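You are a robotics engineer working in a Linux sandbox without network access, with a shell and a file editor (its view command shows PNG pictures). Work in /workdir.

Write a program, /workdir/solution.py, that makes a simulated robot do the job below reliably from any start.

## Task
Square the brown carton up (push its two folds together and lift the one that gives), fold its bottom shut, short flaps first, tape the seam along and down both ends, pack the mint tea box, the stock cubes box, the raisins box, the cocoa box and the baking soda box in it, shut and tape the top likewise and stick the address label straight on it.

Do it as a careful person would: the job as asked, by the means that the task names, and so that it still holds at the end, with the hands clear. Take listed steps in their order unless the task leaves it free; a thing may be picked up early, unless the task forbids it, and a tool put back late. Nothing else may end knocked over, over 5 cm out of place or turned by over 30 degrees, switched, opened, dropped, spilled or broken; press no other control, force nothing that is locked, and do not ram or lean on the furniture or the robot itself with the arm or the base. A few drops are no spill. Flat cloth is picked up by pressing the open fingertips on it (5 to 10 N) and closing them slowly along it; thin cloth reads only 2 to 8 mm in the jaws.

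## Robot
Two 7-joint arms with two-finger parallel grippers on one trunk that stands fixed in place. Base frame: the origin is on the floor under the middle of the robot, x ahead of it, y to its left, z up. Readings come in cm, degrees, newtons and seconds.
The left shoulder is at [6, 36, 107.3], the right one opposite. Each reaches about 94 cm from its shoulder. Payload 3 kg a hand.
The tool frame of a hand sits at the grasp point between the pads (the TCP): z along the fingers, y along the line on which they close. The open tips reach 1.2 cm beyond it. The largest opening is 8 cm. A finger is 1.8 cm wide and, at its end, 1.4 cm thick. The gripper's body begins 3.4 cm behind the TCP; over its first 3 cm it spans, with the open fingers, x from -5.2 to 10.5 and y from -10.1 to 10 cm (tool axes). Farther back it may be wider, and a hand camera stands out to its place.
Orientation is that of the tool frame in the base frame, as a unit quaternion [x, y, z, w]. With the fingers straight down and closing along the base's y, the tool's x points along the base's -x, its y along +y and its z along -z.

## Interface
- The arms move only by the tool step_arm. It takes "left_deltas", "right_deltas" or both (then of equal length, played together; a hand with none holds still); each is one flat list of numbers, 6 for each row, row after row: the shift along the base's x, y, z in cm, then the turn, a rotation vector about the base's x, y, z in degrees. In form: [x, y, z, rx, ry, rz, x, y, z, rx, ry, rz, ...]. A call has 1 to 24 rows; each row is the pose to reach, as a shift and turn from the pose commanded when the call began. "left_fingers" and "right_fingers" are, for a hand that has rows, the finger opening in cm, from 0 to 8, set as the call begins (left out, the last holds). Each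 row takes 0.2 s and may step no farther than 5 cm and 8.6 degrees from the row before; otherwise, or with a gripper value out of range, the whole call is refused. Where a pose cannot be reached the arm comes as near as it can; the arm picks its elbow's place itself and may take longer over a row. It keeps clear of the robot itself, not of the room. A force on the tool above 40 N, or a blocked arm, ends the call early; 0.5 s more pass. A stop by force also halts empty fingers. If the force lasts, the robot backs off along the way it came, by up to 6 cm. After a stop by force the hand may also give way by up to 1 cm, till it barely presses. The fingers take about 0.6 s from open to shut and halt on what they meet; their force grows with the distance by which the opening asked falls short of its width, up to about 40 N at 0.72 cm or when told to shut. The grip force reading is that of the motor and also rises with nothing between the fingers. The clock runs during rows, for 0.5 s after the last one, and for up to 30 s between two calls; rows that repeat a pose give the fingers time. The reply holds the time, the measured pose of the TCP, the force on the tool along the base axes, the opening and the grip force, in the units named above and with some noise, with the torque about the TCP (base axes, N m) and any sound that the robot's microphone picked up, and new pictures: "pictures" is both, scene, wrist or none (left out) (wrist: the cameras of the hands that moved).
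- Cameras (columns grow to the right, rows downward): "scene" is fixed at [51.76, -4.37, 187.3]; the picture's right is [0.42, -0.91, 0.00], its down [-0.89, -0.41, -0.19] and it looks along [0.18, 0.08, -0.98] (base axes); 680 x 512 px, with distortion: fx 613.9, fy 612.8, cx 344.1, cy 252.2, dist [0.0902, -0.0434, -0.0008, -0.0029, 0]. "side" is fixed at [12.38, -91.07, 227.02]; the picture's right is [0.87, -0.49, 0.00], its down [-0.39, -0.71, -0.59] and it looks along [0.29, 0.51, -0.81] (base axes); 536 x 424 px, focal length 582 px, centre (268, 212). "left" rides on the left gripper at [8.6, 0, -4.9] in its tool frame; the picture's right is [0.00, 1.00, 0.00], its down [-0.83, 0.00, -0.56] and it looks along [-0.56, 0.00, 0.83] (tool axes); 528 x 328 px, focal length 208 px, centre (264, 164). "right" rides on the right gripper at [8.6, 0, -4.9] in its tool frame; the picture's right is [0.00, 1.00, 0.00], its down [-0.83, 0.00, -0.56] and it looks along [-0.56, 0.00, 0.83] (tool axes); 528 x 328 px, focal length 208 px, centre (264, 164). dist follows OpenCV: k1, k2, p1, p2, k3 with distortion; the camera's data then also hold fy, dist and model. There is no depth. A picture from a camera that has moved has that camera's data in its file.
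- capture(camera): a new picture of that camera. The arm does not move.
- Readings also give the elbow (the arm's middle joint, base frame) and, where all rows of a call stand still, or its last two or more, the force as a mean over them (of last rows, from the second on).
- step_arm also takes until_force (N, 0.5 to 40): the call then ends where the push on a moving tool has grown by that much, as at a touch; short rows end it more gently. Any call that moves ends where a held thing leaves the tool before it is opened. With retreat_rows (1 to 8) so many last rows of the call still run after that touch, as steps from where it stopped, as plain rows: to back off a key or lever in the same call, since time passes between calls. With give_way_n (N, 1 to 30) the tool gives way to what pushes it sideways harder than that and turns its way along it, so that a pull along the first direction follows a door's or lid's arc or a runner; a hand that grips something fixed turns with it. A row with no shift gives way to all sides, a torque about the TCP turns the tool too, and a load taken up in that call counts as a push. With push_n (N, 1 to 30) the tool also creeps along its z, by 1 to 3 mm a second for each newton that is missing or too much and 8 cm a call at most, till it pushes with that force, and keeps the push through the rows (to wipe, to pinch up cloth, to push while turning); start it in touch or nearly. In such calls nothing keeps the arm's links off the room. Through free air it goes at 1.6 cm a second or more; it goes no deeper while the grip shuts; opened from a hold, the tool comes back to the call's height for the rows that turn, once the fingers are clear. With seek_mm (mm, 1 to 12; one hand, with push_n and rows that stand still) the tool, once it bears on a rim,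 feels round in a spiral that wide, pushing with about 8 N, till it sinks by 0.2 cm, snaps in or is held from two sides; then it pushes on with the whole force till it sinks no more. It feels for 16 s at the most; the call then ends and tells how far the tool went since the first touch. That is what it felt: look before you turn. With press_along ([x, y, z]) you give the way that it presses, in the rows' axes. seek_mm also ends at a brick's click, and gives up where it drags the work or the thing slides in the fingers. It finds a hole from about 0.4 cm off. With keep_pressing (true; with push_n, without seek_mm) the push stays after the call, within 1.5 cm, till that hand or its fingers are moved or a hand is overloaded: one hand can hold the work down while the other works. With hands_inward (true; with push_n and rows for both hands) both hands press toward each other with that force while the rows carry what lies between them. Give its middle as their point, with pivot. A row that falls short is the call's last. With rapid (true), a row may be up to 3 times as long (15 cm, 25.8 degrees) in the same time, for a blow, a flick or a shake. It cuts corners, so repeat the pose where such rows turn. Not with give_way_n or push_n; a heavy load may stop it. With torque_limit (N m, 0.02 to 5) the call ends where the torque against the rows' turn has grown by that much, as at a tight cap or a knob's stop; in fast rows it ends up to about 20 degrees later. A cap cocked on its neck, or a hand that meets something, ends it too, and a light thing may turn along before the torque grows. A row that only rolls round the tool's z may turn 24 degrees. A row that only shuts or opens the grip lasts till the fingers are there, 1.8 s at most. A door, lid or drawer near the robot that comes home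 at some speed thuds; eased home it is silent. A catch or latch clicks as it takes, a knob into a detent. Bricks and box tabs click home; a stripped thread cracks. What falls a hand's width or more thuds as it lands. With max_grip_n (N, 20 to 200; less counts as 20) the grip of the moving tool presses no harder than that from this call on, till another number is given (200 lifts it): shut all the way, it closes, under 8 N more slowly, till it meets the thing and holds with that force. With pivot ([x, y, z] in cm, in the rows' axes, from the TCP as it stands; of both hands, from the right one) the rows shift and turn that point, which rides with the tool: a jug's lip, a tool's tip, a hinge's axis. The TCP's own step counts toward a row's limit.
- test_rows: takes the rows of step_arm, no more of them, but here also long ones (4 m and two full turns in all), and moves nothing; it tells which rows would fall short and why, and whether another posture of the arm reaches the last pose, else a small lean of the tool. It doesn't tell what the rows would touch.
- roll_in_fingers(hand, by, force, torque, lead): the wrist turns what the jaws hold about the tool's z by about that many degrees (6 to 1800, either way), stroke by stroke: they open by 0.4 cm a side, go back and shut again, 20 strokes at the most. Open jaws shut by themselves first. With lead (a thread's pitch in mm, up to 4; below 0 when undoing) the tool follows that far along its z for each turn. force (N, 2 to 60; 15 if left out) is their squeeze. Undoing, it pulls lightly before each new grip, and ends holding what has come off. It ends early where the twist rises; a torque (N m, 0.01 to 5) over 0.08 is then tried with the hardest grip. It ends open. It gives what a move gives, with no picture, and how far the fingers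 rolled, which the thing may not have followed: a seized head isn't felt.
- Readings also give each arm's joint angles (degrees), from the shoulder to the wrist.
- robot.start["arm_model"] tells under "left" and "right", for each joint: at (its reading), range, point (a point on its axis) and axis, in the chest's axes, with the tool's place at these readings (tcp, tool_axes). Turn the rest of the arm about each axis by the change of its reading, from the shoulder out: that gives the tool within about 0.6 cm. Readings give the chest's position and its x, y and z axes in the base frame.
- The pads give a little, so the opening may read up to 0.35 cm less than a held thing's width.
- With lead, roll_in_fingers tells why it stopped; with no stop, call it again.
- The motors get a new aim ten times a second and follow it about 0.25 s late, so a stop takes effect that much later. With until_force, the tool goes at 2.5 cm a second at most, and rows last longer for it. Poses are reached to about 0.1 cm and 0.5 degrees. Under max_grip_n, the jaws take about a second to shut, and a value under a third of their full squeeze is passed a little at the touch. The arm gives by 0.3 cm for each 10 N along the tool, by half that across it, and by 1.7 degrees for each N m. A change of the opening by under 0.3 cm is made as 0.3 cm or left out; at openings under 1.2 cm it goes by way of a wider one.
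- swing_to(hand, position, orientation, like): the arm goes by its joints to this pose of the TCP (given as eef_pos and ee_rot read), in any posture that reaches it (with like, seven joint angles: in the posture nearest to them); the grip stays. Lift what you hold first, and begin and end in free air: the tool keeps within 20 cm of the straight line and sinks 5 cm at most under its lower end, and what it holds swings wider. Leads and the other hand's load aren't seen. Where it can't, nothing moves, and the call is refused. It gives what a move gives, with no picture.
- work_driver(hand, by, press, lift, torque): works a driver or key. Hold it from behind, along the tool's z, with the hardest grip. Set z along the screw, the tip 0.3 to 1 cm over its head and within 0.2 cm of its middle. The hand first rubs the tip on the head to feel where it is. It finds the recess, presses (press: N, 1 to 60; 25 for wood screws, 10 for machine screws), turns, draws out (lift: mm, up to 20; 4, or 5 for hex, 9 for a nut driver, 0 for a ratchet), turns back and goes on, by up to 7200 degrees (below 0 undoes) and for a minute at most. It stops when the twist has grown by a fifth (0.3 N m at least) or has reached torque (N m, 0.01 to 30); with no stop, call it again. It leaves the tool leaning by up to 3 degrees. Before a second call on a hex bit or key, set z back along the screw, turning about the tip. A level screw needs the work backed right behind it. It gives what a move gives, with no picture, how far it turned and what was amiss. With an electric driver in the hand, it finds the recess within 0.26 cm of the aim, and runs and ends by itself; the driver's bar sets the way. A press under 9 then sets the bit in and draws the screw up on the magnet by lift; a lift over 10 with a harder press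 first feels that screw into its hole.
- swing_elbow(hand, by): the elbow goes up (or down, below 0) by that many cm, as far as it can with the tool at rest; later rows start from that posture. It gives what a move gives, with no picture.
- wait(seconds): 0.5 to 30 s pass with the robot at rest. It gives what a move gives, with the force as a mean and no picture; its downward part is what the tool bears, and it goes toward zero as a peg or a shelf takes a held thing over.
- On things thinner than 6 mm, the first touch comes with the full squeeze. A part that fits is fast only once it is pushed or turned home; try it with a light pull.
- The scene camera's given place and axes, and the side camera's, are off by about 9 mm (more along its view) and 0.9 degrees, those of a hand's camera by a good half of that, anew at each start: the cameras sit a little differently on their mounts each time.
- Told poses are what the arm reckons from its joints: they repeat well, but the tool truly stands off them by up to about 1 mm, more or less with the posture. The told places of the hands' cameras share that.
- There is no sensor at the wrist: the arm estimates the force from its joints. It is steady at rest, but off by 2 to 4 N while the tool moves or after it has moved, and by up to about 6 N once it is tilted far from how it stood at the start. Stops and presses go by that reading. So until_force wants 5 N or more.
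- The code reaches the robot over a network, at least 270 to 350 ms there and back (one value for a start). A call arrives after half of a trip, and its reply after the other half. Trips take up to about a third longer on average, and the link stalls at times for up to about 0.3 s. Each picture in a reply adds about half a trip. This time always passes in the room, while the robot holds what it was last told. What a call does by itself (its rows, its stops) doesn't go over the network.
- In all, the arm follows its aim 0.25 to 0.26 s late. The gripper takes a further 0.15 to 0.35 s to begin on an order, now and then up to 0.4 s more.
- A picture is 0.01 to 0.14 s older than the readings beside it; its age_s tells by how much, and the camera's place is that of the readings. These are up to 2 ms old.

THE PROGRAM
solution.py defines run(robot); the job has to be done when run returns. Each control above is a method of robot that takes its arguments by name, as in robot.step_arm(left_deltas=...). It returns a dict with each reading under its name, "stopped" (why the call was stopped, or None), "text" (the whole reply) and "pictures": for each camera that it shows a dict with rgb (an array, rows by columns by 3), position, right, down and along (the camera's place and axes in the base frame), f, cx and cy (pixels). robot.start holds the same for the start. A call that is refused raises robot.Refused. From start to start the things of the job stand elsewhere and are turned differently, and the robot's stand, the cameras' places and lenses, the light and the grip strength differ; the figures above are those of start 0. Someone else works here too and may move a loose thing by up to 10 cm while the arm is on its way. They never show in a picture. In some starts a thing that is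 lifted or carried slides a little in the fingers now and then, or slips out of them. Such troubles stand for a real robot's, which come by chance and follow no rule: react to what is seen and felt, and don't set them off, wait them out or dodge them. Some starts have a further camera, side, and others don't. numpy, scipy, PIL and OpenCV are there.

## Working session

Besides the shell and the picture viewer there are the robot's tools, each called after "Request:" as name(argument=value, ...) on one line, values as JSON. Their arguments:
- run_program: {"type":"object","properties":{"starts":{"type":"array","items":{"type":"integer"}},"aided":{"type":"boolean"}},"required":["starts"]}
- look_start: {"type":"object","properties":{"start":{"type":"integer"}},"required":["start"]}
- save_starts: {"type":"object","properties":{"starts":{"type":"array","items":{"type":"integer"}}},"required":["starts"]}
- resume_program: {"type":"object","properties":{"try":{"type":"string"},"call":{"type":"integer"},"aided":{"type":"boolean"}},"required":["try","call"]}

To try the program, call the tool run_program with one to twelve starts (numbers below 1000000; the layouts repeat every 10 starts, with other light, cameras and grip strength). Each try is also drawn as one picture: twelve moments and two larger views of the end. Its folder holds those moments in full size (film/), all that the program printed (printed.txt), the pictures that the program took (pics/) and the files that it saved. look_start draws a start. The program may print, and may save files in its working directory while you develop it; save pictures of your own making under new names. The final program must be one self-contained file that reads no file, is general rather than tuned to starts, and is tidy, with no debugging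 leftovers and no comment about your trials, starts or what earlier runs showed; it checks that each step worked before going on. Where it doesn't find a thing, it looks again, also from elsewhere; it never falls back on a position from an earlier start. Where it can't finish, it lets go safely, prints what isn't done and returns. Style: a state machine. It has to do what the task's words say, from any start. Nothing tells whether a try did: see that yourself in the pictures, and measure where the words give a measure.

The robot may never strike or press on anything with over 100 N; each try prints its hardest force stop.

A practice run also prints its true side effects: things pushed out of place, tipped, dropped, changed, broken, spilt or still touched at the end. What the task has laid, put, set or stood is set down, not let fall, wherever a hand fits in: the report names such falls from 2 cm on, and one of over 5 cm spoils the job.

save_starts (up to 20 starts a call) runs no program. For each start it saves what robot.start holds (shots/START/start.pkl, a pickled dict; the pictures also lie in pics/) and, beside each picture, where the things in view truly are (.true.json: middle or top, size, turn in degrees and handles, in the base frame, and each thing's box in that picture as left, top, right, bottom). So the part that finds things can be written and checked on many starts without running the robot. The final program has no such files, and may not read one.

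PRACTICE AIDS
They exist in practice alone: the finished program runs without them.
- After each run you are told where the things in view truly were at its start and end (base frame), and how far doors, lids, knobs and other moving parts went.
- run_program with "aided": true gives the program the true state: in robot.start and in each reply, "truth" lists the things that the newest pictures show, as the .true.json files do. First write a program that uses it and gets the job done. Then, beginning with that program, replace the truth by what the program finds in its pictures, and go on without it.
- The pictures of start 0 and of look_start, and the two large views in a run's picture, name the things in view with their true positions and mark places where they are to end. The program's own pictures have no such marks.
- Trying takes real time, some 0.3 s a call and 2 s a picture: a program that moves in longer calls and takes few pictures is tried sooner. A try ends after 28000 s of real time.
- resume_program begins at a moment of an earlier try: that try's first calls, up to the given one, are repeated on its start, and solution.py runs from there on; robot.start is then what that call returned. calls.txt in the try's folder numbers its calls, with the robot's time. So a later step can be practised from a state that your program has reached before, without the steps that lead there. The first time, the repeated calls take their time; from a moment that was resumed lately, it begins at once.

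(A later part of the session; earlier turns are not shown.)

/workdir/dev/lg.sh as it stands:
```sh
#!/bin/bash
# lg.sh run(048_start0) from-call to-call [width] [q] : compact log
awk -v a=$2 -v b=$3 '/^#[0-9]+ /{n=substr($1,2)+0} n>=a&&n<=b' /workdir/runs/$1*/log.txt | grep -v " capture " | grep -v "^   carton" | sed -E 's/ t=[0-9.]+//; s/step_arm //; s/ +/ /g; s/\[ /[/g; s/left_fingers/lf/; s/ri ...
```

View /workdir/runs/106_start89/film.png

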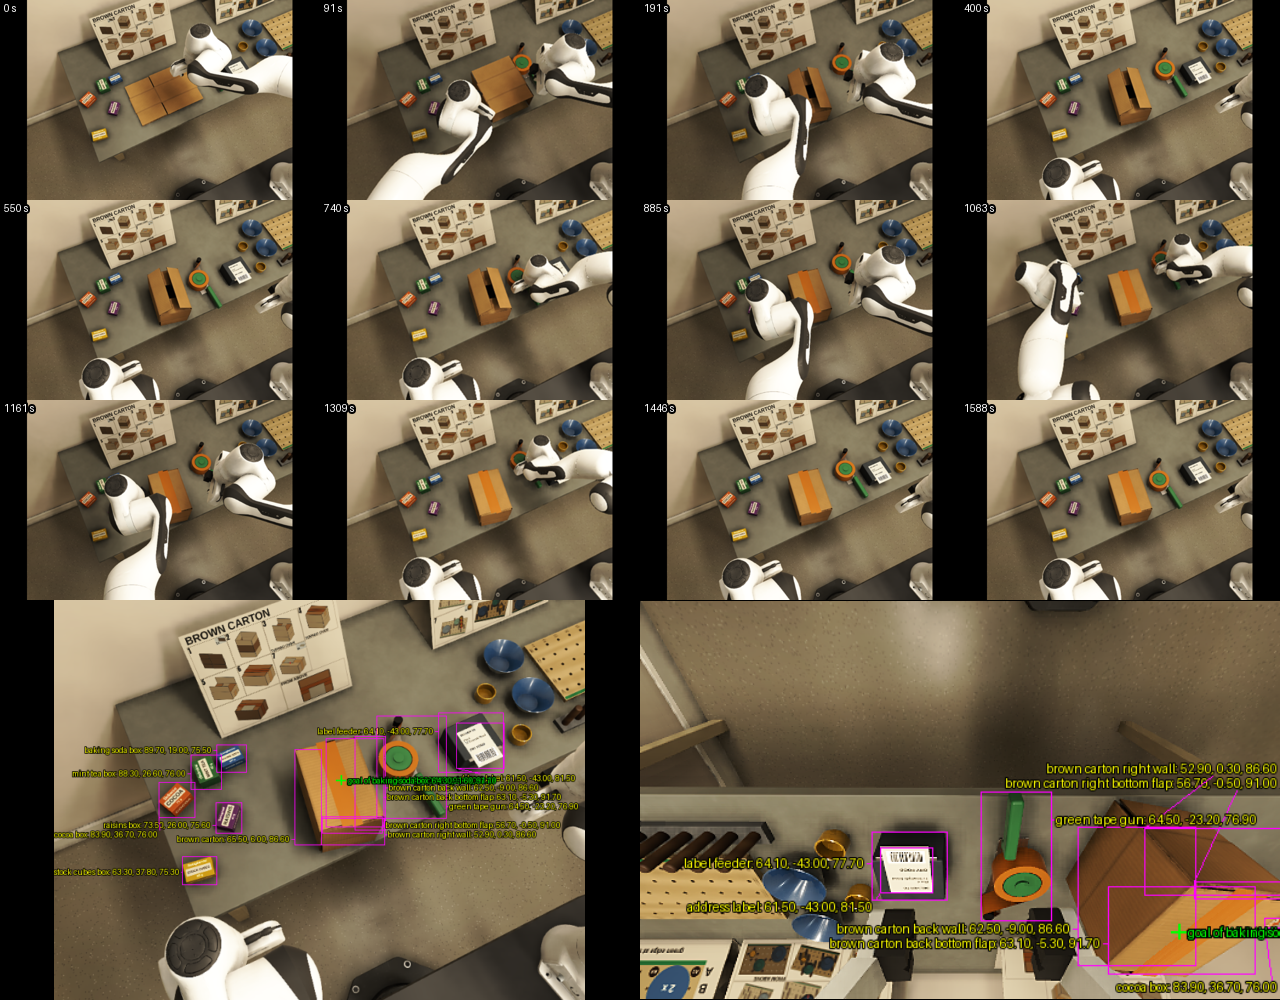

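```bash
cd /workdir; dev/lg.sh 106_start89 81 107 200 q | cut -c1-200; echo ......; dev/lg.sh 106_start89 153 169 200 | cut -c1-180
```

```text
 fit carton 3 views [64.1 -1.4 -9.5 87.9 52.0 99.6 52.0 93.0] -> [64.2 -1.3 -9.8 88.0 51.2 99.6 52.3 93.0] 0.90
 fit carton 3 views [64.2 -1.3 -9.8 88.0 51.2 99.6 52.3 93.0] -> [64.2 -1.3 -9.8 88.0 51.2 99.6 52.3 93.0] 0.90
 fit carton 3 views [64.2 -1.3 -9.8 88.0 -55.0 99.6 52.3 93.0] -> [64.2 -1.4 -10.0 88.1 -57.1 99.6 52.2 93.0] 0.63
 fit carton 3 views [64.2 -1.3 -9.8 88.0 -20.0 99.6 52.3 93.0] -> [64.2 -1.4 -9.9 88.0 -15.6 99.6 52.2 93.0] 0.65
 fit carton 3 views [64.2 -1.3 -9.8 88.0 15.0 99.6 52.3 93.0] -> [64.2 -1.3 -9.9 88.1 13.3 99.6 52.3 93.0] 0.74
 fit carton 3 views [64.2 -1.3 -9.8 88.0 50.0 99.6 52.3 93.0] -> [64.2 -1.3 -9.8 88.0 51.2 99.6 52.3 93.0] 0.90
 fit carton 3 views [64.2 -1.3 -9.8 88.0 51.2 99.6 52.3 93.0] -> [64.2 -1.3 -9.8 88.0 51.2 99.6 52.4 93.0] 0.90
 fit carton 3 views [64.2 -1.3 -9.8 88.0 51.2 99.6 -55.0 93.0] -> [64.2 -1.3 -9.8 87.7 51.2 99.6 -43.4 93.0] 0.67
 fit carton 3 views [64.2 -1.3 -9.8 88.0 51.2 99.6 -20.0 93.0] -> [64.2 -1.3 -9.8 87.7 51.2 99.6 -22.6 93.0] 0.67
 fit carton 3 views [64.2 -1.3 -9.8 88.0 51.2 99.6 15.0 93.0] -> [64.2 -1.3 -9.8 87.7 51.2 99.6 15.4 93.0] 0.71
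 fit carton 3 views [64.2 -1.3 -9.8 88.0 51.2 99.6 50.0 93.0] -> [64.2 -1.3 -9.8 88.0 51.2 99.6 52.3 93.0] 0.90
== take_gun
#82 |l p=[36.0 34.0 106.] F=[0.9 -0.6 0.4] q=[4, -46, 0, 161, 0, 65, 4] |r p=[36.0 -33.9 106.0] F=[2.1 2.1 0.3] q=[-9, -47, 12, 160, 10, 66, -5] 
#83 rf=4.2 |r p=[69.3 -30.9 88.1] F=[0.9 2.4 2.4] q=[-11, 30, 17, 108, -12, 44, 12] 
 fit tape gun 1 views [63.7 -31.0 0.7] -> [63.7 -31.2 0.1] 0.87
#85 |r p=[69.3 -31.2 82.9] F=[1.3 1.3 1.6] q=[-10, 35, 15, 108, -14, 39, 13] 
#86 until_force=10 |r p=[69.3 -31.1 78.4] F=[0.8 1.3 2.0] q=[-8, 41, 13, 106, -15, 35, 14] 
#87 rf=0.0 |r p=[69.3 -31.1 78.4] F=[2.1 0.8 2.2] q=[-8, 41, 13, 106, -15, 35, 14] 
#88 |r p=[73.3 -31.1 78.4] F=[1.9 1.6 1.5] q=[-8, 46, 13, 96, -14, 40, 13] 
#89 rf=4.2 |r p=[73.3 -31.1 78.4] F=[1.2 2.5 -0.4] q=[-8, 46, 13, 96, -14, 40, 13] 
#90 |r p=[73.3 -31.1 83.4] F=[1.0 -0.5 1.7] q=[-8, 40, 14, 97, -13, 44, 12] 
#91 rf=4.2 |r p=[73.3 -31.1 88.0] F=[1.2 1.8 0.4] q=[-10, 36, 16, 98, -12, 48, 11] 
 fit tape gun 1 views [67.7 -31.2 0.1] -> [67.8 -31.1 0.4] 0.87
#93 |r p=[73.4 -31.1 80.5] F=[0.4 1.3 1.5] q=[-8, 44, 14, 96, -14, 42, 12] 
#94 until_force=10 |r p=[73.5 -31.0 76.0] F=[1.2 0.8 0.7] q=[-7, 49, 12, 94, -15, 38, 13] 
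#95 rf=0.0 |r p=[73.4 -31.0 76.0] F=[-1.1 1.7 2.2] q=[-7, 49, 12, 94, -15, 38, 13] 
 fit ? 1 views [0 0 0 0 0] -> [-0.1 0.2 -0.8 0.0 0.2] 0.53
 fit ? 1 views [0 0 0 0 5] -> [-1.0 0.1 5.1 0.1 3.9] 0.60
 fit ? 1 views [0 0 0 0 -5] -> [-0.0 0.5 3.6 -0.1 -1.1] 0.60
 fit ? 1 views [0 0 -15 0 0] -> [0.0 0.0 -15.0 0.0 0.] 0.00
 fit ? 1 views [0 0 -15 0 5] -> [0.0 0.0 -15.0 0.0 5.] 0.00
 fit ? 1 views [0 0 -15 0 -5] -> [0.0 0.0 -15.0 0.0 -5.] 0.00
 fit ? 1 views [0 0 15 0 0] -> [-0.3 0.5 6.0 -0.2 -1.0] 0.60
 fit ? 1 views [0 0 15 0 5] -> [0.0 0.0 15.0 0.0 5.] 0.00
 fit ? 1 views [0 0 15 0 -5] -> [-0.2 0.8 10.3 -0.2 -2.4] 0.60
 fit ? 1 views [0 0 35 0 0] -> [0.0 0.0 35.0 0.0 0.] 0.00
 fit ? 1 views [0 0 35 0 5] -> [0.0 0.0 35.0 0.0 5.] 0.00
 fit ? 1 views [0 0 35 0 -5] -> [-0.2 1.4 18.9 -0.4 -4.8] 0.55
 fit ? 1 views [0.0 2.5 0.0 0.0 0.0] -> [-0.2 0.5 4.4 -0.1 -0.7] 0.62
 fit ? 1 views [0.0 2.5 0.0 0.0 5.0] -> [-0.6 0.3 4.4 0.3 3.3] 0.53
 fit ? 1 views [0.0 2.5 0.0 0.0 -5.0] -> [-0.2 0.8 8.8 -0.2 -2.0] 0.60
 fit ? 1 views [0.0 2.5 -15.0 0.0 0.0] -> [-0.1 0.2 -1.0 0.0 0.1] 0.54
 fit ? 1 views [0.0 2.5 -15.0 0.0 5.0] -> [-0.1 0.2 -1.0 0.0 0.2] 0.54
 fit ? 1 views [0.0 2.5 -15.0 0.0 -5.0] -> [-0.0 0.5 2.7 -0.1 -0.9] 0.60
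 fit ? 1 views [0.0 2.5 15.0 0.0 0.0] -> [-0.2 1.0 10.9 -0.3 -2.6] 0.60
 fit ? 1 views [0.0 2.5 15.0 0.0 5.0] -> [0.0 2.5 15.0 0.0 5.0] 0.00
 fit ? 1 views [0.0 2.5 15.0 0.0 -5.0] -> [-0.1 1.3 15.8 -0.4 -4.0] 0.58
 fit ? 1 views [0.0 2.5 35.0 0.0 0.0] -> [0.0 2.5 35.0 0.0 0.0] 0.00
 fit ? 1 views [0.0 2.5 35.0 0.0 5.0] -> [0.0 2.5 35.0 0.0 5.0] 0.00
 fit ? 1 views [0.0 2.5 35.0 0.0 -5.0] -> [-0.2 1.9 23.1 -0.6 -6.3] 0.53
 fit ? 1 views [3 0 0 0 0] -> [2.7 0.1 -0.1 0.1 -0.0] 0.52
 fit ? 1 views [3 0 0 0 5] -> [3.0 0.0 0.0 0.0 5.] 0.00
 fit ? 1 views [3 0 0 0 -5] -> [3.0 0.0 0.0 0.0 -5.] 0.00
 fit ? 1 views [3 0 -15 0 0] -> [3.0 0.0 -15.0 0.0 0.] 0.00
 fit ? 1 views [3 0 -15 0 5] -> [3.0 0.0 -15.0 0.0 5.] 0.00
 fit ? 1 views [3 0 -15 0 -5] -> [3.0 0.0 -15.0 0.0 -5.] 0.00
 fit ? 1 views [3 0 15 0 0] -> [3.0 0.3 11.0 -0.0 -3.1] 0.35
 fit ? 1 views [3 0 15 0 5] -> [3.0 0.0 15.0 0.0 5.] 0.00
 fit ? 1 views [3 0 15 0 -5] -> [2.7 0.1 15.5 0.0 -4.7] 0.36
 fit ? 1 views [3 0 35 0 0] -> [3.0 0.0 35.0 0.0 0.] 0.00
 fit ? 1 views [3 0 35 0 5] -> [3.0 0.0 35.0 0.0 5.] 0.00
 fit ? 1 views [3 0 35 0 -5] -> [2.5 0.1 26.2 0.1 -8.2] 0.39
 fit ? 1 views [3.0 2.5 0.0 0.0 0.0] -> [3.0 2.5 0.0 0.0 0.0] 0.00
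 fit ? 1 views [3.0 2.5 0.0 0.0 5.0] -> [3.0 2.5 0.0 0.0 5.0] 0.00
 fit ? 1 views [3.0 2.5 0.0 0.0 -5.0] -> [2.7 2.0 4.9 0.2 -7.6] 0.32
 fit ? 1 views [3.0 2.5 -15.0 0.0 0.0] -> [3.0 2.5 -15.0 0.0 0.0] 0.00
 fit ? 1 views [3.0 2.5 -15.0 0.0 5.0] -> [2.5 0.2 2.1 0.2 1.5] 0.39
 fit ? 1 views [3.0 2.5 -15.0 0.0 -5.0] -> [2.1 1.3 1.7 0.3 -5.3] 0.39
 fit ? 1 views [3.0 2.5 15.0 0.0 0.0] -> [3.0 2.5 15.0 0.0 0.0] 0.00
 fit ? 1 views [3.0 2.5 15.0 0.0 5.0] -> [3.0 2.5 15.0 0.0 5.0] 0.00
 fit ? 1 views [3.0 2.5 15.0 0.0 -5.0] -> [2.5 1.4 15.4 -0.3 -4.8] 0.39
 fit ? 1 views [3.0 2.5 35.0 0.0 0.0] -> [3.0 2.5 35.0 0.0 0.0] 0.00
 fit ? 1 views [3.0 2.5 35.0 0.0 5.0] -> [3.0 2.5 35.0 0.0 5.0] 0.00
 fit ? 1 views [3.0 2.5 35.0 0.0 -5.0] -> [3.0 2.5 35.0 0.0 -5.0] 0.00
 fit ? 1 views [6 0 0 0 0] -> [5.6 -0.2 -1.0 -0.1 -1.1] 0.27
 fit ? 1 views [6 0 0 0 5] -> [6.0 0.0 0.0 0.0 5.] 0.00
 fit ? 1 views [6 0 0 0 -5] -> [5.0 -0.6 -3.1 0.2 -3.3] 0.31
 fit ? 1 views [6 0 -15 0 0] -> [6.0 0.0 -15.0 0.0 0.] 0.00
 fit ? 1 views [6 0 -15 0 5] -> [6.0 0.0 -15.0 0.0 5.] 0.00
 fit ? 1 views [6 0 -15 0 -5] -> [6.0 0.0 -15.0 0.0 -5.] 0.00
 fit ? 1 views [6 0 15 0 0] -> [6.0 0.0 15.0 0.0 0.] 0.00
 fit ? 1 views [6 0 15 0 5] -> [6.0 0.0 15.0 0.0 5.] 0.00
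 fit ? 1 views [6 0 15 0 -5] -> [6.0 0.0 15.0 0.0 -5.] 0.00
 fit ? 1 views [6 0 35 0 0] -> [6.0 0.0 35.0 0.0 0.] 0.00
 fit ? 1 views [6 0 35 0 5] -> [6.0 0.0 35.0 0.0 5.] 0.00
 fit ? 1 views [6 0 35 0 -5] -> [6.0 0.0 35.0 0.0 -5.] 0.00
 fit ? 1 views [6.0 2.5 0.0 0.0 0.0] -> [6.0 2.5 0.0 0.0 0.0] 0.00
 fit ? 1 views [6.0 2.5 0.0 0.0 5.0] -> [6.0 2.5 0.0 0.0 5.0] 0.00
 fit ? 1 views [6.0 2.5 0.0 0.0 -5.0] -> [4.2 1.6 6.4 -0.3 -2.6] 0.30
 fit ? 1 views [6.0 2.5 -15.0 0.0 0.0] -> [6.0 2.5 -15.0 0.0 0.0] 0.00
 fit ? 1 views [6.0 2.5 -15.0 0.0 5.0] -> [6.0 2.5 -15.0 0.0 5.0] 0.00
 fit ? 1 views [6.0 2.5 -15.0 0.0 -5.0] -> [5.6 2.6 -14.4 -0.0 -5.0] 0.13
 fit ? 1 views [6.0 2.5 15.0 0.0 0.0] -> [6.0 2.5 15.0 0.0 0.0] 0.00
 fit ? 1 views [6.0 2.5 15.0 0.0 5.0] -> [6.0 2.5 15.0 0.0 5.0] 0.00
 fit ? 1 views [6.0 2.5 15.0 0.0 -5.0] -> [4.8 1.5 15.1 -0.3 -5.2] 0.31
 fit ? 1 views [6.0 2.5 35.0 0.0 0.0] -> [6.0 2.5 35.0 0.0 0.0] 0.00
 fit ? 1 views [6.0 2.5 35.0 0.0 5.0] -> [6.0 2.5 35.0 0.0 5.0] 0.00
 fit ? 1 views [6.0 2.5 35.0 0.0 -5.0] -> [6.0 2.5 35.0 0.0 -5.0] 0.00
#97 |r p=[73.4 -31.0 78.5] F=[1.3 -0.4 -4.0] q=[-7, 46, 13, 96, -14, 40, 12] 
== start_tape
#98 |r p=[79.1 -22.5 98.8] F=[2.6 1.0 -4.6] q=[-38, 56, 48, 87, 58, 59, 47] 
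#99 |r p=[79.6 -21.7 97.3] F=[3.0 1.2 -3.6] q=[-38, 61, 49, 85, 62, 61, 51] 
#100 |r p=[79.6 -21.7 97.3] F=[2.0 2.3 -3.3] q=[-38, 61, 49, 85, 62, 61, 51] 
#101 swing_elbow hand=right by=25 |r p=[79.6 -21.7 97.3] F=[2.6 2.1 -3.8] q=[-22, 52, 25, 84, 81, 74, 48] right hand OOR: row 1
 fit carton 1 views [64.2 -1.3 -9.8 88.0 51.2 99.6 52.4 93.0] -> [64.2 -1.3 -9.8 88.0 51.3 99.6 52.4 93.0] 0.94
#103 lf=4.0 |l p=[56.0 0.1 100.3] F=[-0.8 2.1 0.4] q=[15, 11, 23, 120, -18, 38, 40] 
#104 |l p=[55.9 0.0 93.3] F=[0.9 1.2 10.5] q=[17, 18, 19, 122, -25, 29, 46] 
 fit carton 2 views [64.2 -1.3 -9.8 88.0 90.0 90.0 90.0 90.0] -> [64.3 -1.5 -10.0 88.0 90.0 90.0 90.0 90.0] 0.84
 fit ? 1 views [0 0 0 0 0] -> [-0.2 -0.2 0.8 0.2 0.4] 0.53
 fit ? 1 views [0 0 0 0 5] -> [-0.3 -0.2 0.8 0.2 0.5] 0.65
 fit ? 1 views [0 0 0 0 -5] -> [0.7 0.3 -0.1 -0.1 -4.5] 0.15
 fit ? 1 views [0 0 -15 0 0] -> [0.0 0.0 -15.0 0.0 0.] 0.00
 fit ? 1 views [0 0 -15 0 5] -> [0.0 0.0 -15.0 0.0 5.] 0.00
 fit ? 1 views [0 0 -15 0 -5] -> [0.0 0.0 -15.0 0.0 -5.] 0.00
 fit ? 1 views [0 0 15 0 0] -> [-0.1 0.6 9.7 -0.0 -2.1] 0.58
 fit ? 1 views [0 0 15 0 5] -> [0.0 0.0 15.0 0.0 5.] 0.00
 fit ? 1 views [0 0 15 0 -5] -> [-0.1 0.6 9.7 -0.0 -2.1] 0.57
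 fit ? 1 views [0 0 35 0 0] -> [0.0 0.0 35.0 0.0 0.] 0.00
 fit ? 1 views [0 0 35 0 5] -> [0.0 0.0 35.0 0.0 5.] 0.00
 fit ? 1 views [0 0 35 0 -5] -> [-0.1 0.6 9.9 -0.0 -2.1] 0.57
 fit ? 1 views [0.0 2.5 0.0 0.0 0.0] -> [-0.1 0.5 7.3 0.0 -1.4] 0.58
 fit ? 1 views [0.0 2.5 0.0 0.0 5.0] -> [-1.3 1.5 -4.6 -0.3 1.8] 0.43
 fit ? 1 views [0.0 2.5 0.0 0.0 -5.0] -> [-0.0 0.9 11.6 -0.1 -2.8] 0.57
 fit ? 1 views [0.0 2.5 -15.0 0.0 0.0] -> [-1.5 1.5 -7.6 -0.3 2.6] 0.43
 fit ? 1 views [0.0 2.5 -15.0 0.0 5.0] -> [-0.4 0.1 3.0 0.4 2.2] 0.63
 fit ? 1 views [0.0 2.5 -15.0 0.0 -5.0] -> [-1.0 1.8 1.4 -0.3 -0.2] 0.43
 fit ? 1 views [0.0 2.5 15.0 0.0 0.0] -> [-0.1 0.9 13.0 -0.1 -3.1] 0.59
 fit ? 1 views [0.0 2.5 15.0 0.0 5.0] -> [0.0 2.5 15.0 0.0 5.0] 0.00
 fit ? 1 views [0.0 2.5 15.0 0.0 -5.0] -> [-0.0 1.3 17.8 -0.2 -4.6] 0.57
 fit ? 1 views [0.0 2.5 35.0 0.0 0.0] -> [-1.2 2.3 35.3 0.1 -0.9] 0.10
 fit ? 1 views [0.0 2.5 35.0 0.0 5.0] -> [0.0 2.5 35.0 0.0 5.0] 0.00
 fit ? 1 views [0.0 2.5 35.0 0.0 -5.0] -> [-0.1 1.9 24.5 -0.4 -6.7] 0.50
 fit ? 1 views [3 0 0 0 0] -> [2.7 -0.2 0.6 0.2 0.3] 0.57
 fit ? 1 views [3 0 0 0 5] -> [2.7 -0.2 0.7 0.2 0.3] 0.55
 fit ? 1 views [3 0 0 0 -5] -> [3.0 0.0 0.0 0.0 -5.] 0.00
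 fit ? 1 views [3 0 -15 0 0] -> [3.0 0.0 -15.0 0.0 0.] 0.00
 fit ? 1 views [3 0 -15 0 5] -> [3.0 0.0 -15.0 0.0 5.] 0.00
 fit ? 1 views [3 0 -15 0 -5] -> [2.0 -0.3 -11.6 0.1 -6.6] 0.22
 fit ? 1 views [3 0 15 0 0] -> [2.7 0.2 8.4 0.1 -2.0] 0.37
 fit ? 1 views [3 0 15 0 5] -> [3.0 0.0 15.0 0.0 5.] 0.00
 fit ? 1 views [3 0 15 0 -5] -> [2.5 0.3 16.1 0.1 -4.4] 0.37
 fit ? 1 views [3 0 35 0 0] -> [2.5 0.3 21.1 0.1 -5.8] 0.37
 fit ? 1 views [3 0 35 0 5] -> [3.0 0.0 35.0 0.0 5.] 0.00
 fit ? 1 views [3 0 35 0 -5] -> [2.3 0.4 26.8 0.1 -7.9] 0.39
 fit ? 1 views [3.0 2.5 0.0 0.0 0.0] -> [2.3 1.7 1.3 -0.3 -0.1] 0.48
 fit ? 1 views [3.0 2.5 0.0 0.0 5.0] -> [3.0 2.5 0.0 0.0 5.0] 0.00
 fit ? 1 views [3.0 2.5 0.0 0.0 -5.0] -> [2.4 1.3 3.2 -0.2 -0.8] 0.43
 fit ? 1 views [3.0 2.5 -15.0 0.0 0.0] -> [2.5 2.0 -5.2 -0.4 1.7] 0.35
 fit ? 1 views [3.0 2.5 -15.0 0.0 5.0] -> [2.2 -0.1 0.3 0.2 0.2] 0.83
!! the gun has slid in the fingers
== recover
......
 fit carton 3 views [64.2 -1.3 -10.2 88.2 54.1 98.8 53.6 91.5] -> [64.2 -1.3 -10.1 88.4 53.9 98.1 53.5 92.0] 0.87
 fit tape gun 3 views [58.7 -31.2 0.1 0.0 0.0 0.0] -> [59.9 -31.0 0.4 -1.3 -1.9 -0.1] 0.82
 fit tape gun 3 views [59.7 -30.7 0.1 0.0 0.0 0.0] -> [59.9 -31.0 0.4 -1.3 -1.9 -0.1] 0.82
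 fit tape gun 3 views [58.7 -28.7 0.1 0.0 315.0 0.0] -> [59.7 -29.9 -0.4 0.0 317.3 -1.7] 0.48
 fit tape gun 3 views [59.7 -30.7 10.1 -15.0 0.0 0.0] -> [59.9 -31.0 0.4 -1.6 -2.2 -0.1] 0.82
 fit tape gun 3 views [58.7 -27.2 350.1 20.0 0.0 0.0] -> [59.9 -31.0 360.4 -0.6 -1.1 0.0] 0.85
 fit tape gun 3 views [59.2 -30.7 10.1 -15.0 315.0 0.0] -> [59.8 -31.0 2.0 -7.1 326.0 -1.5] 0.52
 fit tape gun 3 views [60.2 -26.7 350.1 20.0 315.0 0.0] -> [59.9 -28.9 355.6 9.1 321.5 -1.2] 0.45
 fit tape gun 3 views [59.2 -29.7 10.1 -15.0 270.0 0.0] -> [59.6 -30.7 7.3 -8.9 294.5 -2.1] 0.49
 fit tape gun 3 views [68.2 -20.7 280.1 45.0 270.0 0.0] -> [69.2 -18.7 279.2 41.9 259.5 -0.4] 0.21
 fit tape gun 3 views [58.7 -28.2 0.1 0.0 270.0 0.0] -> [59.6 -30.7 6.6 -8.1 297.4 -2.3] 0.49
 fit tape gun 3 views [67.2 -20.2 300.1 45.0 225.0 0.0] -> [68.4 -18.0 299.5 26.0 230.1 -1.0] 0.25
 fit tape gun 3 views [59.7 -31.2 10.1 -15.0 45.0 0.0] -> [60.0 -31.0 -0.0 0.3 3.6 -0.3] 0.85
 fit tape gun 3 views [66.7 -21.2 290.1 45.0 0.0 0.0] -> [66.2 -20.9 288.9 47.3 -10.4 -1.3] 0.13
 fit tape gun 3 views [60.2 -31.2 0.1 0.0 0.0 0.0] -> [59.9 -31.0 0.4 -1.3 -1.9 -0.1] 0.82
 fit tape gun 3 views [60.2 -31.2 10.1 -15.0 0.0 0.0] -> [59.9 -31.0 0.4 -1.6 -2.2 -0.1] 0.82
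 fit tape gun 3 views [59.7 -30.7 10.1 -15.0 315.0 0.0] -> [59.8 -31.0 2.0 -7.3 325.9 -1.5] 0.52
 fit tape gun 3 views [60.2 -31.2 10.1 -15.0 45.0 0.0] -> [60.0 -31.0 -0.0 0.2 3.6 -0.3] 0.84
 fit tape gun 3 views [60.7 -32.7 30.1 0.0 180.0 0.0] -> [60.3 -32.6 30.5 -1.2 174.2 -0.4] 0.59
 fit tape gun 3 views [59.7 -29.2 0.1 0.0 315.0 0.0] -> [59.7 -29.8 -0.6 0.9 317.8 -1.7] 0.48
 fit tape gun 3 views [60.2 -32.7 30.1 -15.0 90.0 0.0] -> [59.8 -31.6 22.7 -5.1 90.6 0.2] 0.19
 fit tape gun 3 views [60.2 -32.2 30.1 -15.0 180.0 0.0] -> [60.1 -31.9 27.6 -1.8 174.9 -0.3] 0.58
 fit tape gun 3 views [60.2 -32.7 30.1 -15.0 135.0 0.0] -> [60.2 -32.3 29.2 -3.3 170.1 -0.7] 0.56
 fit tape gun 3 views [59.7 -31.7 20.1 -15.0 270.0 0.0] -> [59.8 -30.8 6.3 -8.7 299.7 -2.4] 0.48
 fit tape gun 3 views [59.2 -29.7 0.1 0.0 45.0 0.0] -> [60.0 -31.0 -0.1 0.5 4.1 -0.4] 0.81
 fit tape gun 3 views [59.7 -27.7 0.1 0.0 270.0 0.0] -> [59.6 -30.7 6.6 -8.1 297.5 -2.3] 0.49
 fit tape gun 3 views [59.7 -30.7 0.1 0.0 0.0 0.0] -> [59.9 -31.0 0.4 -1.3 -1.9 -0.1] 0.82
 fit tape gun 3 views [59.2 -31.2 0.1 -15.0 0.0 0.0] -> [59.9 -31.0 0.4 -1.5 -2.2 -0.1] 0.82
 fit tape gun 3 views [60.7 -31.2 0.1 0.0 90.0 0.0] -> [60.0 -30.9 -1.4 -1.1 65.4 -2.2] 0.50
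 fit tape gun 3 views [61.2 -31.2 0.1 0.0 45.0 0.0] -> [60.0 -31.0 -0.4 1.5 8.4 -1.1] 0.73
 fit tape gun 3 views [59.7 -30.7 350.1 -15.0 45.0 0.0] -> [60.0 -30.9 359.3 1.4 27.9 -2.3] 0.63
 fit tape gun 3 views [59.7 -31.2 0.1 -15.0 315.0 0.0] -> [59.7 -31.0 1.6 -7.8 325.9 -1.6] 0.51
 fit tape gun 3 views [60.2 -30.7 0.1 -15.0 90.0 0.0] -> [60.1 -31.0 -0.8 -2.0 67.5 -2.1] 0.44
 fit tape gun 3 views [59.2 -30.7 0.1 0.0 180.0 0.0] -> [59.4 -31.0 -0.6 -1.4 176.0 0.2] 0.36
 fit tape gun 3 views [58.7 -31.2 350.1 -15.0 180.0 0.0] -> [59.3 -31.0 359.3 -1.9 175.6 0.3] 0.36
 fit tape gun 3 views [60.2 -32.2 10.1 -15.0 270.0 0.0] -> [59.9 -30.9 10.2 -17.2 270.8 -1.0] 0.36
 fit tape gun 3 views [59.2 -31.2 350.1 -15.0 225.0 0.0] -> [58.9 -31.4 350.8 -23.7 210.6 1.0] 0.21
 fit tape gun 3 views [64.7 -30.7 0.1 -15.0 90.0 0.0] -> [61.2 -31.0 -0.1 -5.5 78.1 -0.8] 0.32
== take_gun
#154 |l p=[36.0 34.0 106.] F=[0.5 0.6 0.6] |r p=[36.0 -34.0 105.9] F=[2.1 0.8 1.0] 
#155 rf=4.2 |r p=[65.5 -30.9 88.0] F=[1.1 0.1 0.7] 
 fit tape gun 1 views [59.9 -31.0 0.4] -> [60.1 -31.1 0.1] 0.88
#157 |r p=[65.7 -31.1 82.8] F=[1.3 1.4 1.2] 
#158 until_force=10 |r p=[65.7 -31.1 78.5] F=[1.0 0.0 3.5] 
#159 rf=0.0 |r p=[65.6 -31.1 78.4] F=[1.8 0.7 1.6] 
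#160 |r p=[65.6 -25.0 78.4] F=[-2.6 1.9 0.8] 
#161 rf=4.2 |r p=[65.7 -25.0 78.4] F=[-0.3 0.5 0.3] 
#162 |r p=[65.7 -25.1 83.4] F=[0.2 0.3 0.0] 
#163 rf=4.2 |r p=[65.6 -25.1 88.1] F=[0.9 1.5 1.5] 
 fit tape gun 1 views [60.1 -25.1 0.1] -> [60.1 -25.0 0.5] 0.88
#165 |r p=[65.7 -25.0 80.5] F=[-0.3 1.3 -0.1] 
#166 until_force=10 |r p=[65.7 -25.0 76.0] F=[1.3 0.8 0.2] 
#167 rf=0.0 |r p=[65.7 -25.0 76.0] F=[0.1 -0.2 0.5] 
 fit ? 1 views [0 0 0 0 0] -> [-0.1 0.0 0.3 0.0 0.2] 0.53
 fit ? 1 views [0 0 0 0 5] -> [0.0 0.0 0.0 0.0 5.] 0.00
 fit ? 1 views [0 0 0 0 -5] -> [-0.1 0.5 5.1 -0.1 -1.2] 0.60
 fit ? 1 views [0 0 -15 0 0] -> [0.0 0.0 -15.0 0.0 0.] 0.00
 fit ? 1 views [0 0 -15 0 5] -> [0.0 0.0 -15.0 0.0 5.] 0.00
 fit ? 1 views [0 0 -15 0 -5] -> [0.0 0.0 -15.0 0.0 -5.] 0.00
 fit ? 1 views [0 0 15 0 0] -> [-0.2 0.5 6.6 -0.2 -1.3] 0.61
 fit ? 1 views [0 0 15 0 5] -> [0.0 0.0 15.0 0.0 5.] 0.00
 fit ? 1 views [0 0 15 0 -5] -> [-0.2 0.8 10.0 -0.3 -2.3] 0.60
 fit ? 1 views [0 0 35 0 0] -> [0.0 0.0 35.0 0.0 0.] 0.00
 fit ? 1 views [0 0 35 0 5] -> [0.0 0.0 35.0 0.0 5.] 0.00
 fit ? 1 views [0 0 35 0 -5] -> [-0.2 1.4 18.6 -0.5 -4.5] 0.55
 fit ? 1 views [0.0 2.5 0.0 0.0 0.0] -> [-0.1 0.6 5.5 -0.1 -1.4] 0.61
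 fit ? 1 views [0.0 2.5 0.0 0.0 5.0] -> [-0.6 0.3 4.4 0.2 3.3] 0.55
 fit ? 1 views [0.0 2.5 0.0 0.0 -5.0] -> [0.0 0.8 8.9 -0.2 -2.4] 0.60
 fit ? 1 views [0.0 2.5 -15.0 0.0 0.0] -> [-0.1 0.0 0.1 0.0 0.1] 0.54
 fit ? 1 views [0.0 2.5 -15.0 0.0 5.0] -> [-0.2 0.4 2.4 0.3 1.9] 0.64
 fit ? 1 views [0.0 2.5 -15.0 0.0 -5.0] -> [-0.0 0.1 0.0 0.0 0.0] 0.54
 fit ? 1 views [0.0 2.5 15.0 0.0 0.0] -> [0.0 1.7 16.3 0.1 -1.5] 0.17
 fit ? 1 views [0.0 2.5 15.0 0.0 5.0] -> [0.0 2.5 15.0 0.0 5.0] 0.00
 fit ? 1 views [0.0 2.5 15.0 0.0 -5.0] -> [-0.2 1.3 15.3 -0.4 -3.7] 0.57
 fit ? 1 views [0.0 2.5 35.0 0.0 0.0] -> [0.0 2.5 35.0 0.0 0.0] 0.00
 fit ? 1 views [0.0 2.5 35.0 0.0 5.0] -> [0.0 2.5 35.0 0.0 5.0] 0.00
 fit ? 1 views [0.0 2.5 35.0 0.0 -5.0] -> [-0.2 1.8 22.8 -0.6 -6.0] 0.53
 fit ? 1 views [3 0 0 0 0] -> [2.6 0.0 0.3 0.0 0.2] 0.65
 fit ? 1 views [3 0 0 0 5] -> [3.0 0.0 0.0 0.0 5.] 0.00
 fit ? 1 views [3 0 0 0 -5] -> [3.0 0.0 0.0 0.0 -5.] 0.00
 fit ? 1 views [3 0 -15 0 0] -> [3.0 0.0 -15.0 0.0 0.] 0.00
 fit ? 1 views [3 0 -15 0 5] -> [3.0 0.0 -15.0 0.0 5.] 0.00
 fit ? 1 views [3 0 -15 0 -5] -> [3.0 0.0 -15.0 0.0 -5.] 0.00
 fit ? 1 views [3 0 15 0 0] -> [2.8 -0.0 9.8 0.0 -2.5] 0.33
 fit ? 1 views [3 0 15 0 5] -> [3.0 0.0 15.0 0.0 5.] 0.00
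 fit ? 1 views [3 0 15 0 -5] -> [2.7 0.0 16.0 0.0 -4.5] 0.36
 fit ? 1 views [3 0 35 0 0] -> [3.0 0.0 35.0 0.0 0.] 0.00
 fit ? 1 views [3 0 35 0 5] -> [3.0 0.0 35.0 0.0 5.] 0.00
 fit ? 1 views [3 0 35 0 -5] -> [2.7 0.1 26.7 0.0 -8.1] 0.40
 fit ? 1 views [3.0 2.5 0.0 0.0 0.0] -> [3.0 2.5 0.0 0.0 0.0] 0.00
 fit ? 1 views [3.0 2.5 0.0 0.0 5.0] -> [3.0 2.5 0.0 0.0 5.0] 0.00
 fit ? 1 views [3.0 2.5 0.0 0.0 -5.0] -> [2.5 1.9 5.3 0.1 -7.3] 0.31
 fit ? 1 views [3.0 2.5 -15.0 0.0 0.0] -> [3.0 2.5 -15.0 0.0 0.0] 0.00
 fit ? 1 views [3.0 2.5 -15.0 0.0 5.0] -> [2.8 0.3 1.6 0.2 1.1] 0.31
 fit ? 1 views [3.0 2.5 -15.0 0.0 -5.0] -> [2.2 1.3 1.1 0.3 -5.2] 0.38
 fit ? 1 views [3.0 2.5 15.0 0.0 0.0] -> [3.0 2.5 15.0 0.0 0.0] 0.00
 fit ? 1 views [3.0 2.5 15.0 0.0 5.0] -> [3.0 2.5 15.0 0.0 5.0] 0.00
 fit ? 1 views [3.0 2.5 15.0 0.0 -5.0] -> [2.9 1.3 15.9 -0.4 -4.6] 0.38
 fit ? 1 views [3.0 2.5 35.0 0.0 0.0] -> [3.0 2.5 35.0 0.0 0.0] 0.00
 fit ? 1 views [3.0 2.5 35.0 0.0 5.0] -> [3.0 2.5 35.0 0.0 5.0] 0.00
 fit ? 1 views [3.0 2.5 35.0 0.0 -5.0] -> [3.0 2.5 35.0 0.0 -5.0] 0.00
 fit ? 1 views [6 0 0 0 0] -> [5.0 -0.6 -3.3 -0.1 -0.8] 0.34
 fit ? 1 views [6 0 0 0 5] -> [6.0 0.0 0.0 0.0 5.] 0.00
 fit ? 1 views [6 0 0 0 -5] -> [4.6 -0.8 -5.2 0.2 -2.9] 0.29
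 fit ? 1 views [6 0 -15 0 0] -> [6.0 0.0 -15.0 0.0 0.] 0.00
 fit ? 1 views [6 0 -15 0 5] -> [6.0 0.0 -15.0 0.0 5.] 0.00
 fit ? 1 views [6 0 -15 0 -5] -> [6.0 0.0 -15.0 0.0 -5.] 0.00
 fit ? 1 views [6 0 15 0 0] -> [6.0 0.0 15.0 0.0 0.] 0.00
 fit ? 1 views [6 0 15 0 5] -> [6.0 0.0 15.0 0.0 5.] 0.00
 fit ? 1 views [6 0 15 0 -5] -> [6.0 0.0 15.0 0.0 -5.] 0.00
 fit ? 1 views [6 0 35 0 0] -> [6.0 0.0 35.0 0.0 0.] 0.00
 fit ? 1 views [6 0 35 0 5] -> [6.0 0.0 35.0 0.0 5.] 0.00
 fit ? 1 views [6 0 35 0 -5] -> [6.7 -0.4 32.3 -0.1 -6.1] 0.32
 fit ? 1 views [6.0 2.5 0.0 0.0 0.0] -> [6.0 2.5 0.0 0.0 0.0] 0.00
 fit ? 1 views [6.0 2.5 0.0 0.0 5.0] -> [6.0 2.5 0.0 0.0 5.0] 0.00
 fit ? 1 views [6.0 2.5 0.0 0.0 -5.0] -> [4.2 1.5 6.6 -0.3 -2.5] 0.29
 fit ? 1 views [6.0 2.5 -15.0 0.0 0.0] -> [6.0 2.5 -15.0 0.0 0.0] 0.00
 fit ? 1 views [6.0 2.5 -15.0 0.0 5.0] -> [6.0 2.5 -15.0 0.0 5.0] 0.00
 fit ? 1 views [6.0 2.5 -15.0 0.0 -5.0] -> [4.4 2.9 -12.7 0.0 -4.8] 0.12
 fit ? 1 views [6.0 2.5 15.0 0.0 0.0] -> [6.0 2.5 15.0 0.0 0.0] 0.00
 fit ? 1 views [6.0 2.5 15.0 0.0 5.0] -> [6.0 2.5 15.0 0.0 5.0] 0.00
 fit ? 1 views [6.0 2.5 15.0 0.0 -5.0] -> [4.9 1.4 15.6 -0.3 -5.0] 0.31
 fit ? 1 views [6.0 2.5 35.0 0.0 0.0] -> [6.0 2.5 35.0 0.0 0.0] 0.00
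 fit ? 1 views [6.0 2.5 35.0 0.0 5.0] -> [6.0 2.5 35.0 0.0 5.0] 0.00
 fit ? 1 views [6.0 2.5 35.0 0.0 -5.0] -> [6.0 2.5 35.0 0.0 -5.0] 0.00
!! the gun lies askew in the fingers
== recover
#169 |l p=[36.0 34.0 106.] F=[1.6 0.8 0.2] 
```

```bash
cd /workdir; ls runs/106_start89/view_*.pkl | sed 's/.*view_//; s/.pkl//' | tr '\n' ' '; cat dev/sh.py
```

```text
002 004 005 007 008 010 011 013 014 016 022 023 024 026 039 040 041 048 058 059 060 062 068 069 070 072 079 080 081 084 092 096 102 105 106 107 116 117 118 120 122 124 132 134 136 149 151 153 156 164 168 176 177 178 180 182 184 188 192 200 201 202 204 206 208 220 222 224 228 236 240 248 249 250 252 254 256 259 263 269 272 273 274 276 281 288 292 293 294 307 309 325 326 327 331 334 337 338 339 342 350 354 360 363 364 365 367 372 379 383 384 385 398 411 412 413 415 417 419 423 431 435 448 449 450 453 456 459 460 461 464 472 476 484 485 486 488 490 492 496 504 508 516 517 518 520 522 524 532 534 536 549 551 553 556 564 568 576 577 578 580 582 584 588 592 exec(open('/workdir/dev/vo.py').read())
run=sys.argv[1]; ns=sorted(int(f[-7:-4]) for f in glob.glob(f'/workdir/runs/{run}*/view_*.pkl'))
a=sys.argv[2]
ns=[n for n in ns if int(a.split('-')[0])<=n<=int(a.split('-')[1])] if '-' in a else [int(n) for n in a.split(',')]
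k=float(sys.argv[3]) if len(sys.argv)>3 else 0.75
vs=[getview(run,n) for n in ns]; print([(n,v.cam) for n,v in zip(ns,vs)])
sheet([cv2.resize(np.clip(v.rgb if v.cam!='scene' else v.rgb[90:418,80:608],0,255).astype(np.uint8),None,fx=k,fy=k,interpolation=cv2.INTER_AREA if k<1 else cv2.INTER_CUBIC) for v in vs],cols=int(sys.argv[4]) if len(sys.argv)>4 else 3)
```

```bash
cd /workdir; python3 dev/sh.py 106_start89 96,107,168,192,325,326,327,331,334,448,453,456 0.8 3; cat dev/vo.py dev/off.py dev/t51.py
```

```text
[(96, 'right'), (107, 'right'), (168, 'right'), (192, 'right'), (325, 'left'), (326, 'right'), (327, 'scene'), (331, 'left'), (334, 'right'), (448, 'left'), (453, 'left'), (456, 'right')]
import pickle,glob,json,sys,time
from PIL import Image
for f in sorted(glob.glob('/workdir/src/[a-e]_*.py')): exec(compile(open(f).read(),f,'exec'))
np.set_printoptions(precision=2, suppress=True, linewidth=200)
def save(im,f='/workdir/v/a.png'): Image.fromarray(np.clip(np.asarray(im),0,255).astype(np.uint8)).save(f)
def tool(r,h): return pose(r[h+'_eef_pos'],Rotation.from_quat(r[h+'_ee_rot']).as_matrix())
def solids(r): return [apply(tool(r,h),s) for h in ('left','right') for s in hand_solids(r[h+'_opening'])]
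def views_of(run,lens,pat='*'):
    out=[]
    for f in sorted(glob.glob(f'/workdir/runs/{run}/snap_{pat}.pkl')):
        s=pickle.load(open(f,'rb')); cam=list(s['pictures'])[0]
        if cam=='side': continue
        v=View(s['pictures'][cam],lens[cam],solids(s['reading'])); v.cam=cam; v.truth={t['name']:t for t in s.get('truth',[])}; out.append(v)
    return out
def draw(v,shape,k=1.5,reach=4,crop=False):
    im=cv2.resize(np.clip(v.rgb*(0.6+0.4*v.open_pixels()[...,None]),0,255).astype(np.uint8),None,fx=k,fy=k,interpolation=cv2.INTER_CUBIC)
    pts,edge,clear=v.edges(shape,reach)
    at=v.project(along_edges(np.vstack([c for c,_ in shape]),pts))
    for a,e,c in zip(at,edge,clear):
        d=np.linalg.norm(a-e)
        cv2.circle(im,tuple(int(x*16) for x in a*k-0.5),20,(0,255,0) if c and d<1.5 else (255,0,0),-1,cv2.LINE_AA,4)
        if c and d>0.7: cv2.line(im,tuple(int(x*16) for x in a*k-0.5),tuple(int(x*16) for x in (a+(e-a)*4)*k-0.5),(0,255,255),1,cv2.LINE_AA,4)
    if crop and len(at):
        lo=np.maximum(at.min(0)*k-25,0).astype(int); hi=(at.max(0)*k+25).astype(int); im=im[lo[1]:hi[1],lo[0]:hi[0]]
    return im
def sheet(ims,cols=3,f='/workdir/v/a.png'):
    h=max(i.shape[0] for i in ims); w=max(i.shape[1] for i in ims)
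    M=np.zeros((-(-len(ims)//cols)*h,cols*w,3),np.uint8)
    for k,i in enumerate(ims): M[k//cols*h:k//cols*h+i.shape[0],k%cols*w:k%cols*w+i.shape[1]]=i
    save(M,f)
def newlens(): return {c:np.zeros(7) for c in ('scene','left','right')}
def thawed(o):
    if isinstance(o, tuple) and len(o) == 3 and isinstance(o[0], str) and o[0] == "obj":
        t = object.__new__(globals()[o[1]]); t.__dict__.update({k: thawed(v) for k, v in o[2].items()}); return t
    if isinstance(o, list): return [thawed(v) for v in o]
    if isinstance(o, dict): return {k: thawed(v) for k, v in o.items()}
    return o
def getview(run,n):
    d=pickle.load(open(glob.glob(f'/workdir/runs/{run}*/view_{n:03d}.pkl')[0],'rb'))
    v=View(d['picture'],d['lens'],d['solids']); v.truth=d['truth']; v.job=thawed(d['job']); v.cam=d['camera']; return v
def getstate(run,name,k=-1): return thawed(pickle.load(open(sorted(glob.glob(f'/workdir/runs/{run}*/state_*_{name}.pkl'))[k],'rb'))[2])
# offline job from a saved state: job=offline(run,name,k)
exec(open('/workdir/dev/vo.py').read())
class Stop(Exception): pass
def offline(J):
    class R: start=pickle.load(open('/workdir/shots/0/start.pkl','rb'))
    f=Job(R); J.arms=f.arms; J.held={}
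    def say(name,stop=False):
        def g(*a,**k):
            print(' ',name,*[({h:np.reshape(T,(-1,4,4))[-1,:3,2:].T.round(1).tolist() for h,T in x.items()} if isinstance(x,dict) else (x[:3,2:].T.round(1).tolist() if isinstance(x,np.ndarray) and x.shape==(4,4) else x if isinstance(x,str) else '')) for x in a])
            if stop: raise Stop
        return g
    J.park=lambda *a:None; J.travel=say('travel'); J.drag=say('drag'); J.grip_gun=say('grip'); J.set_down=say('set_down')
    J.arms.move=say('move'); J.let_go=J.arms.shift=lambda *a,**k:None
    return J
exec(open('/workdir/dev/vo.py').read())
data=pickle.load(open('/workdir/dev/heldviews.pkl','rb'))
gun=Gun([0,0,0])
def setup(d):
    v=View(d['picture'],d['lens'],[]); T=v.told@np.linalg.inv(CAMERA); v.masked=hand_at(2.2,T)
    return v,(lambda slid: placed(T @ level(0, *slid[3:], 0) @ np.linalg.inv(gun_grasp(slid)), gun.parts()))
def roller(slid): return apply(np.linalg.inv(gun_grasp(slid)),ROLLER)-apply(np.linalg.inv(gun_grasp([0,0,0])),ROLLER)
if __name__=='__main__':
  GAINS['handle']=float(sys.argv[1]); sp=np.array(eval(sys.argv[2]))
  for s,k,seq in data:
    out=[]
    for d in seq:
        v,shape=setup(d)
        f,sup=fit(shape,[0,0,0,0,0],sp,[v],reaches=(20,14,14,9,9,6,4,3,3))
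        r=roller(f); out.append(f"{r[0]:4.1f},{r[2]:4.1f}:{int(sup*99):2d}"+('*' if np.linalg.norm(r)>0.8 or sup<0.7 else ' '))
    if any('*' in o for o in out): print(s,k,' '.join(out))
```

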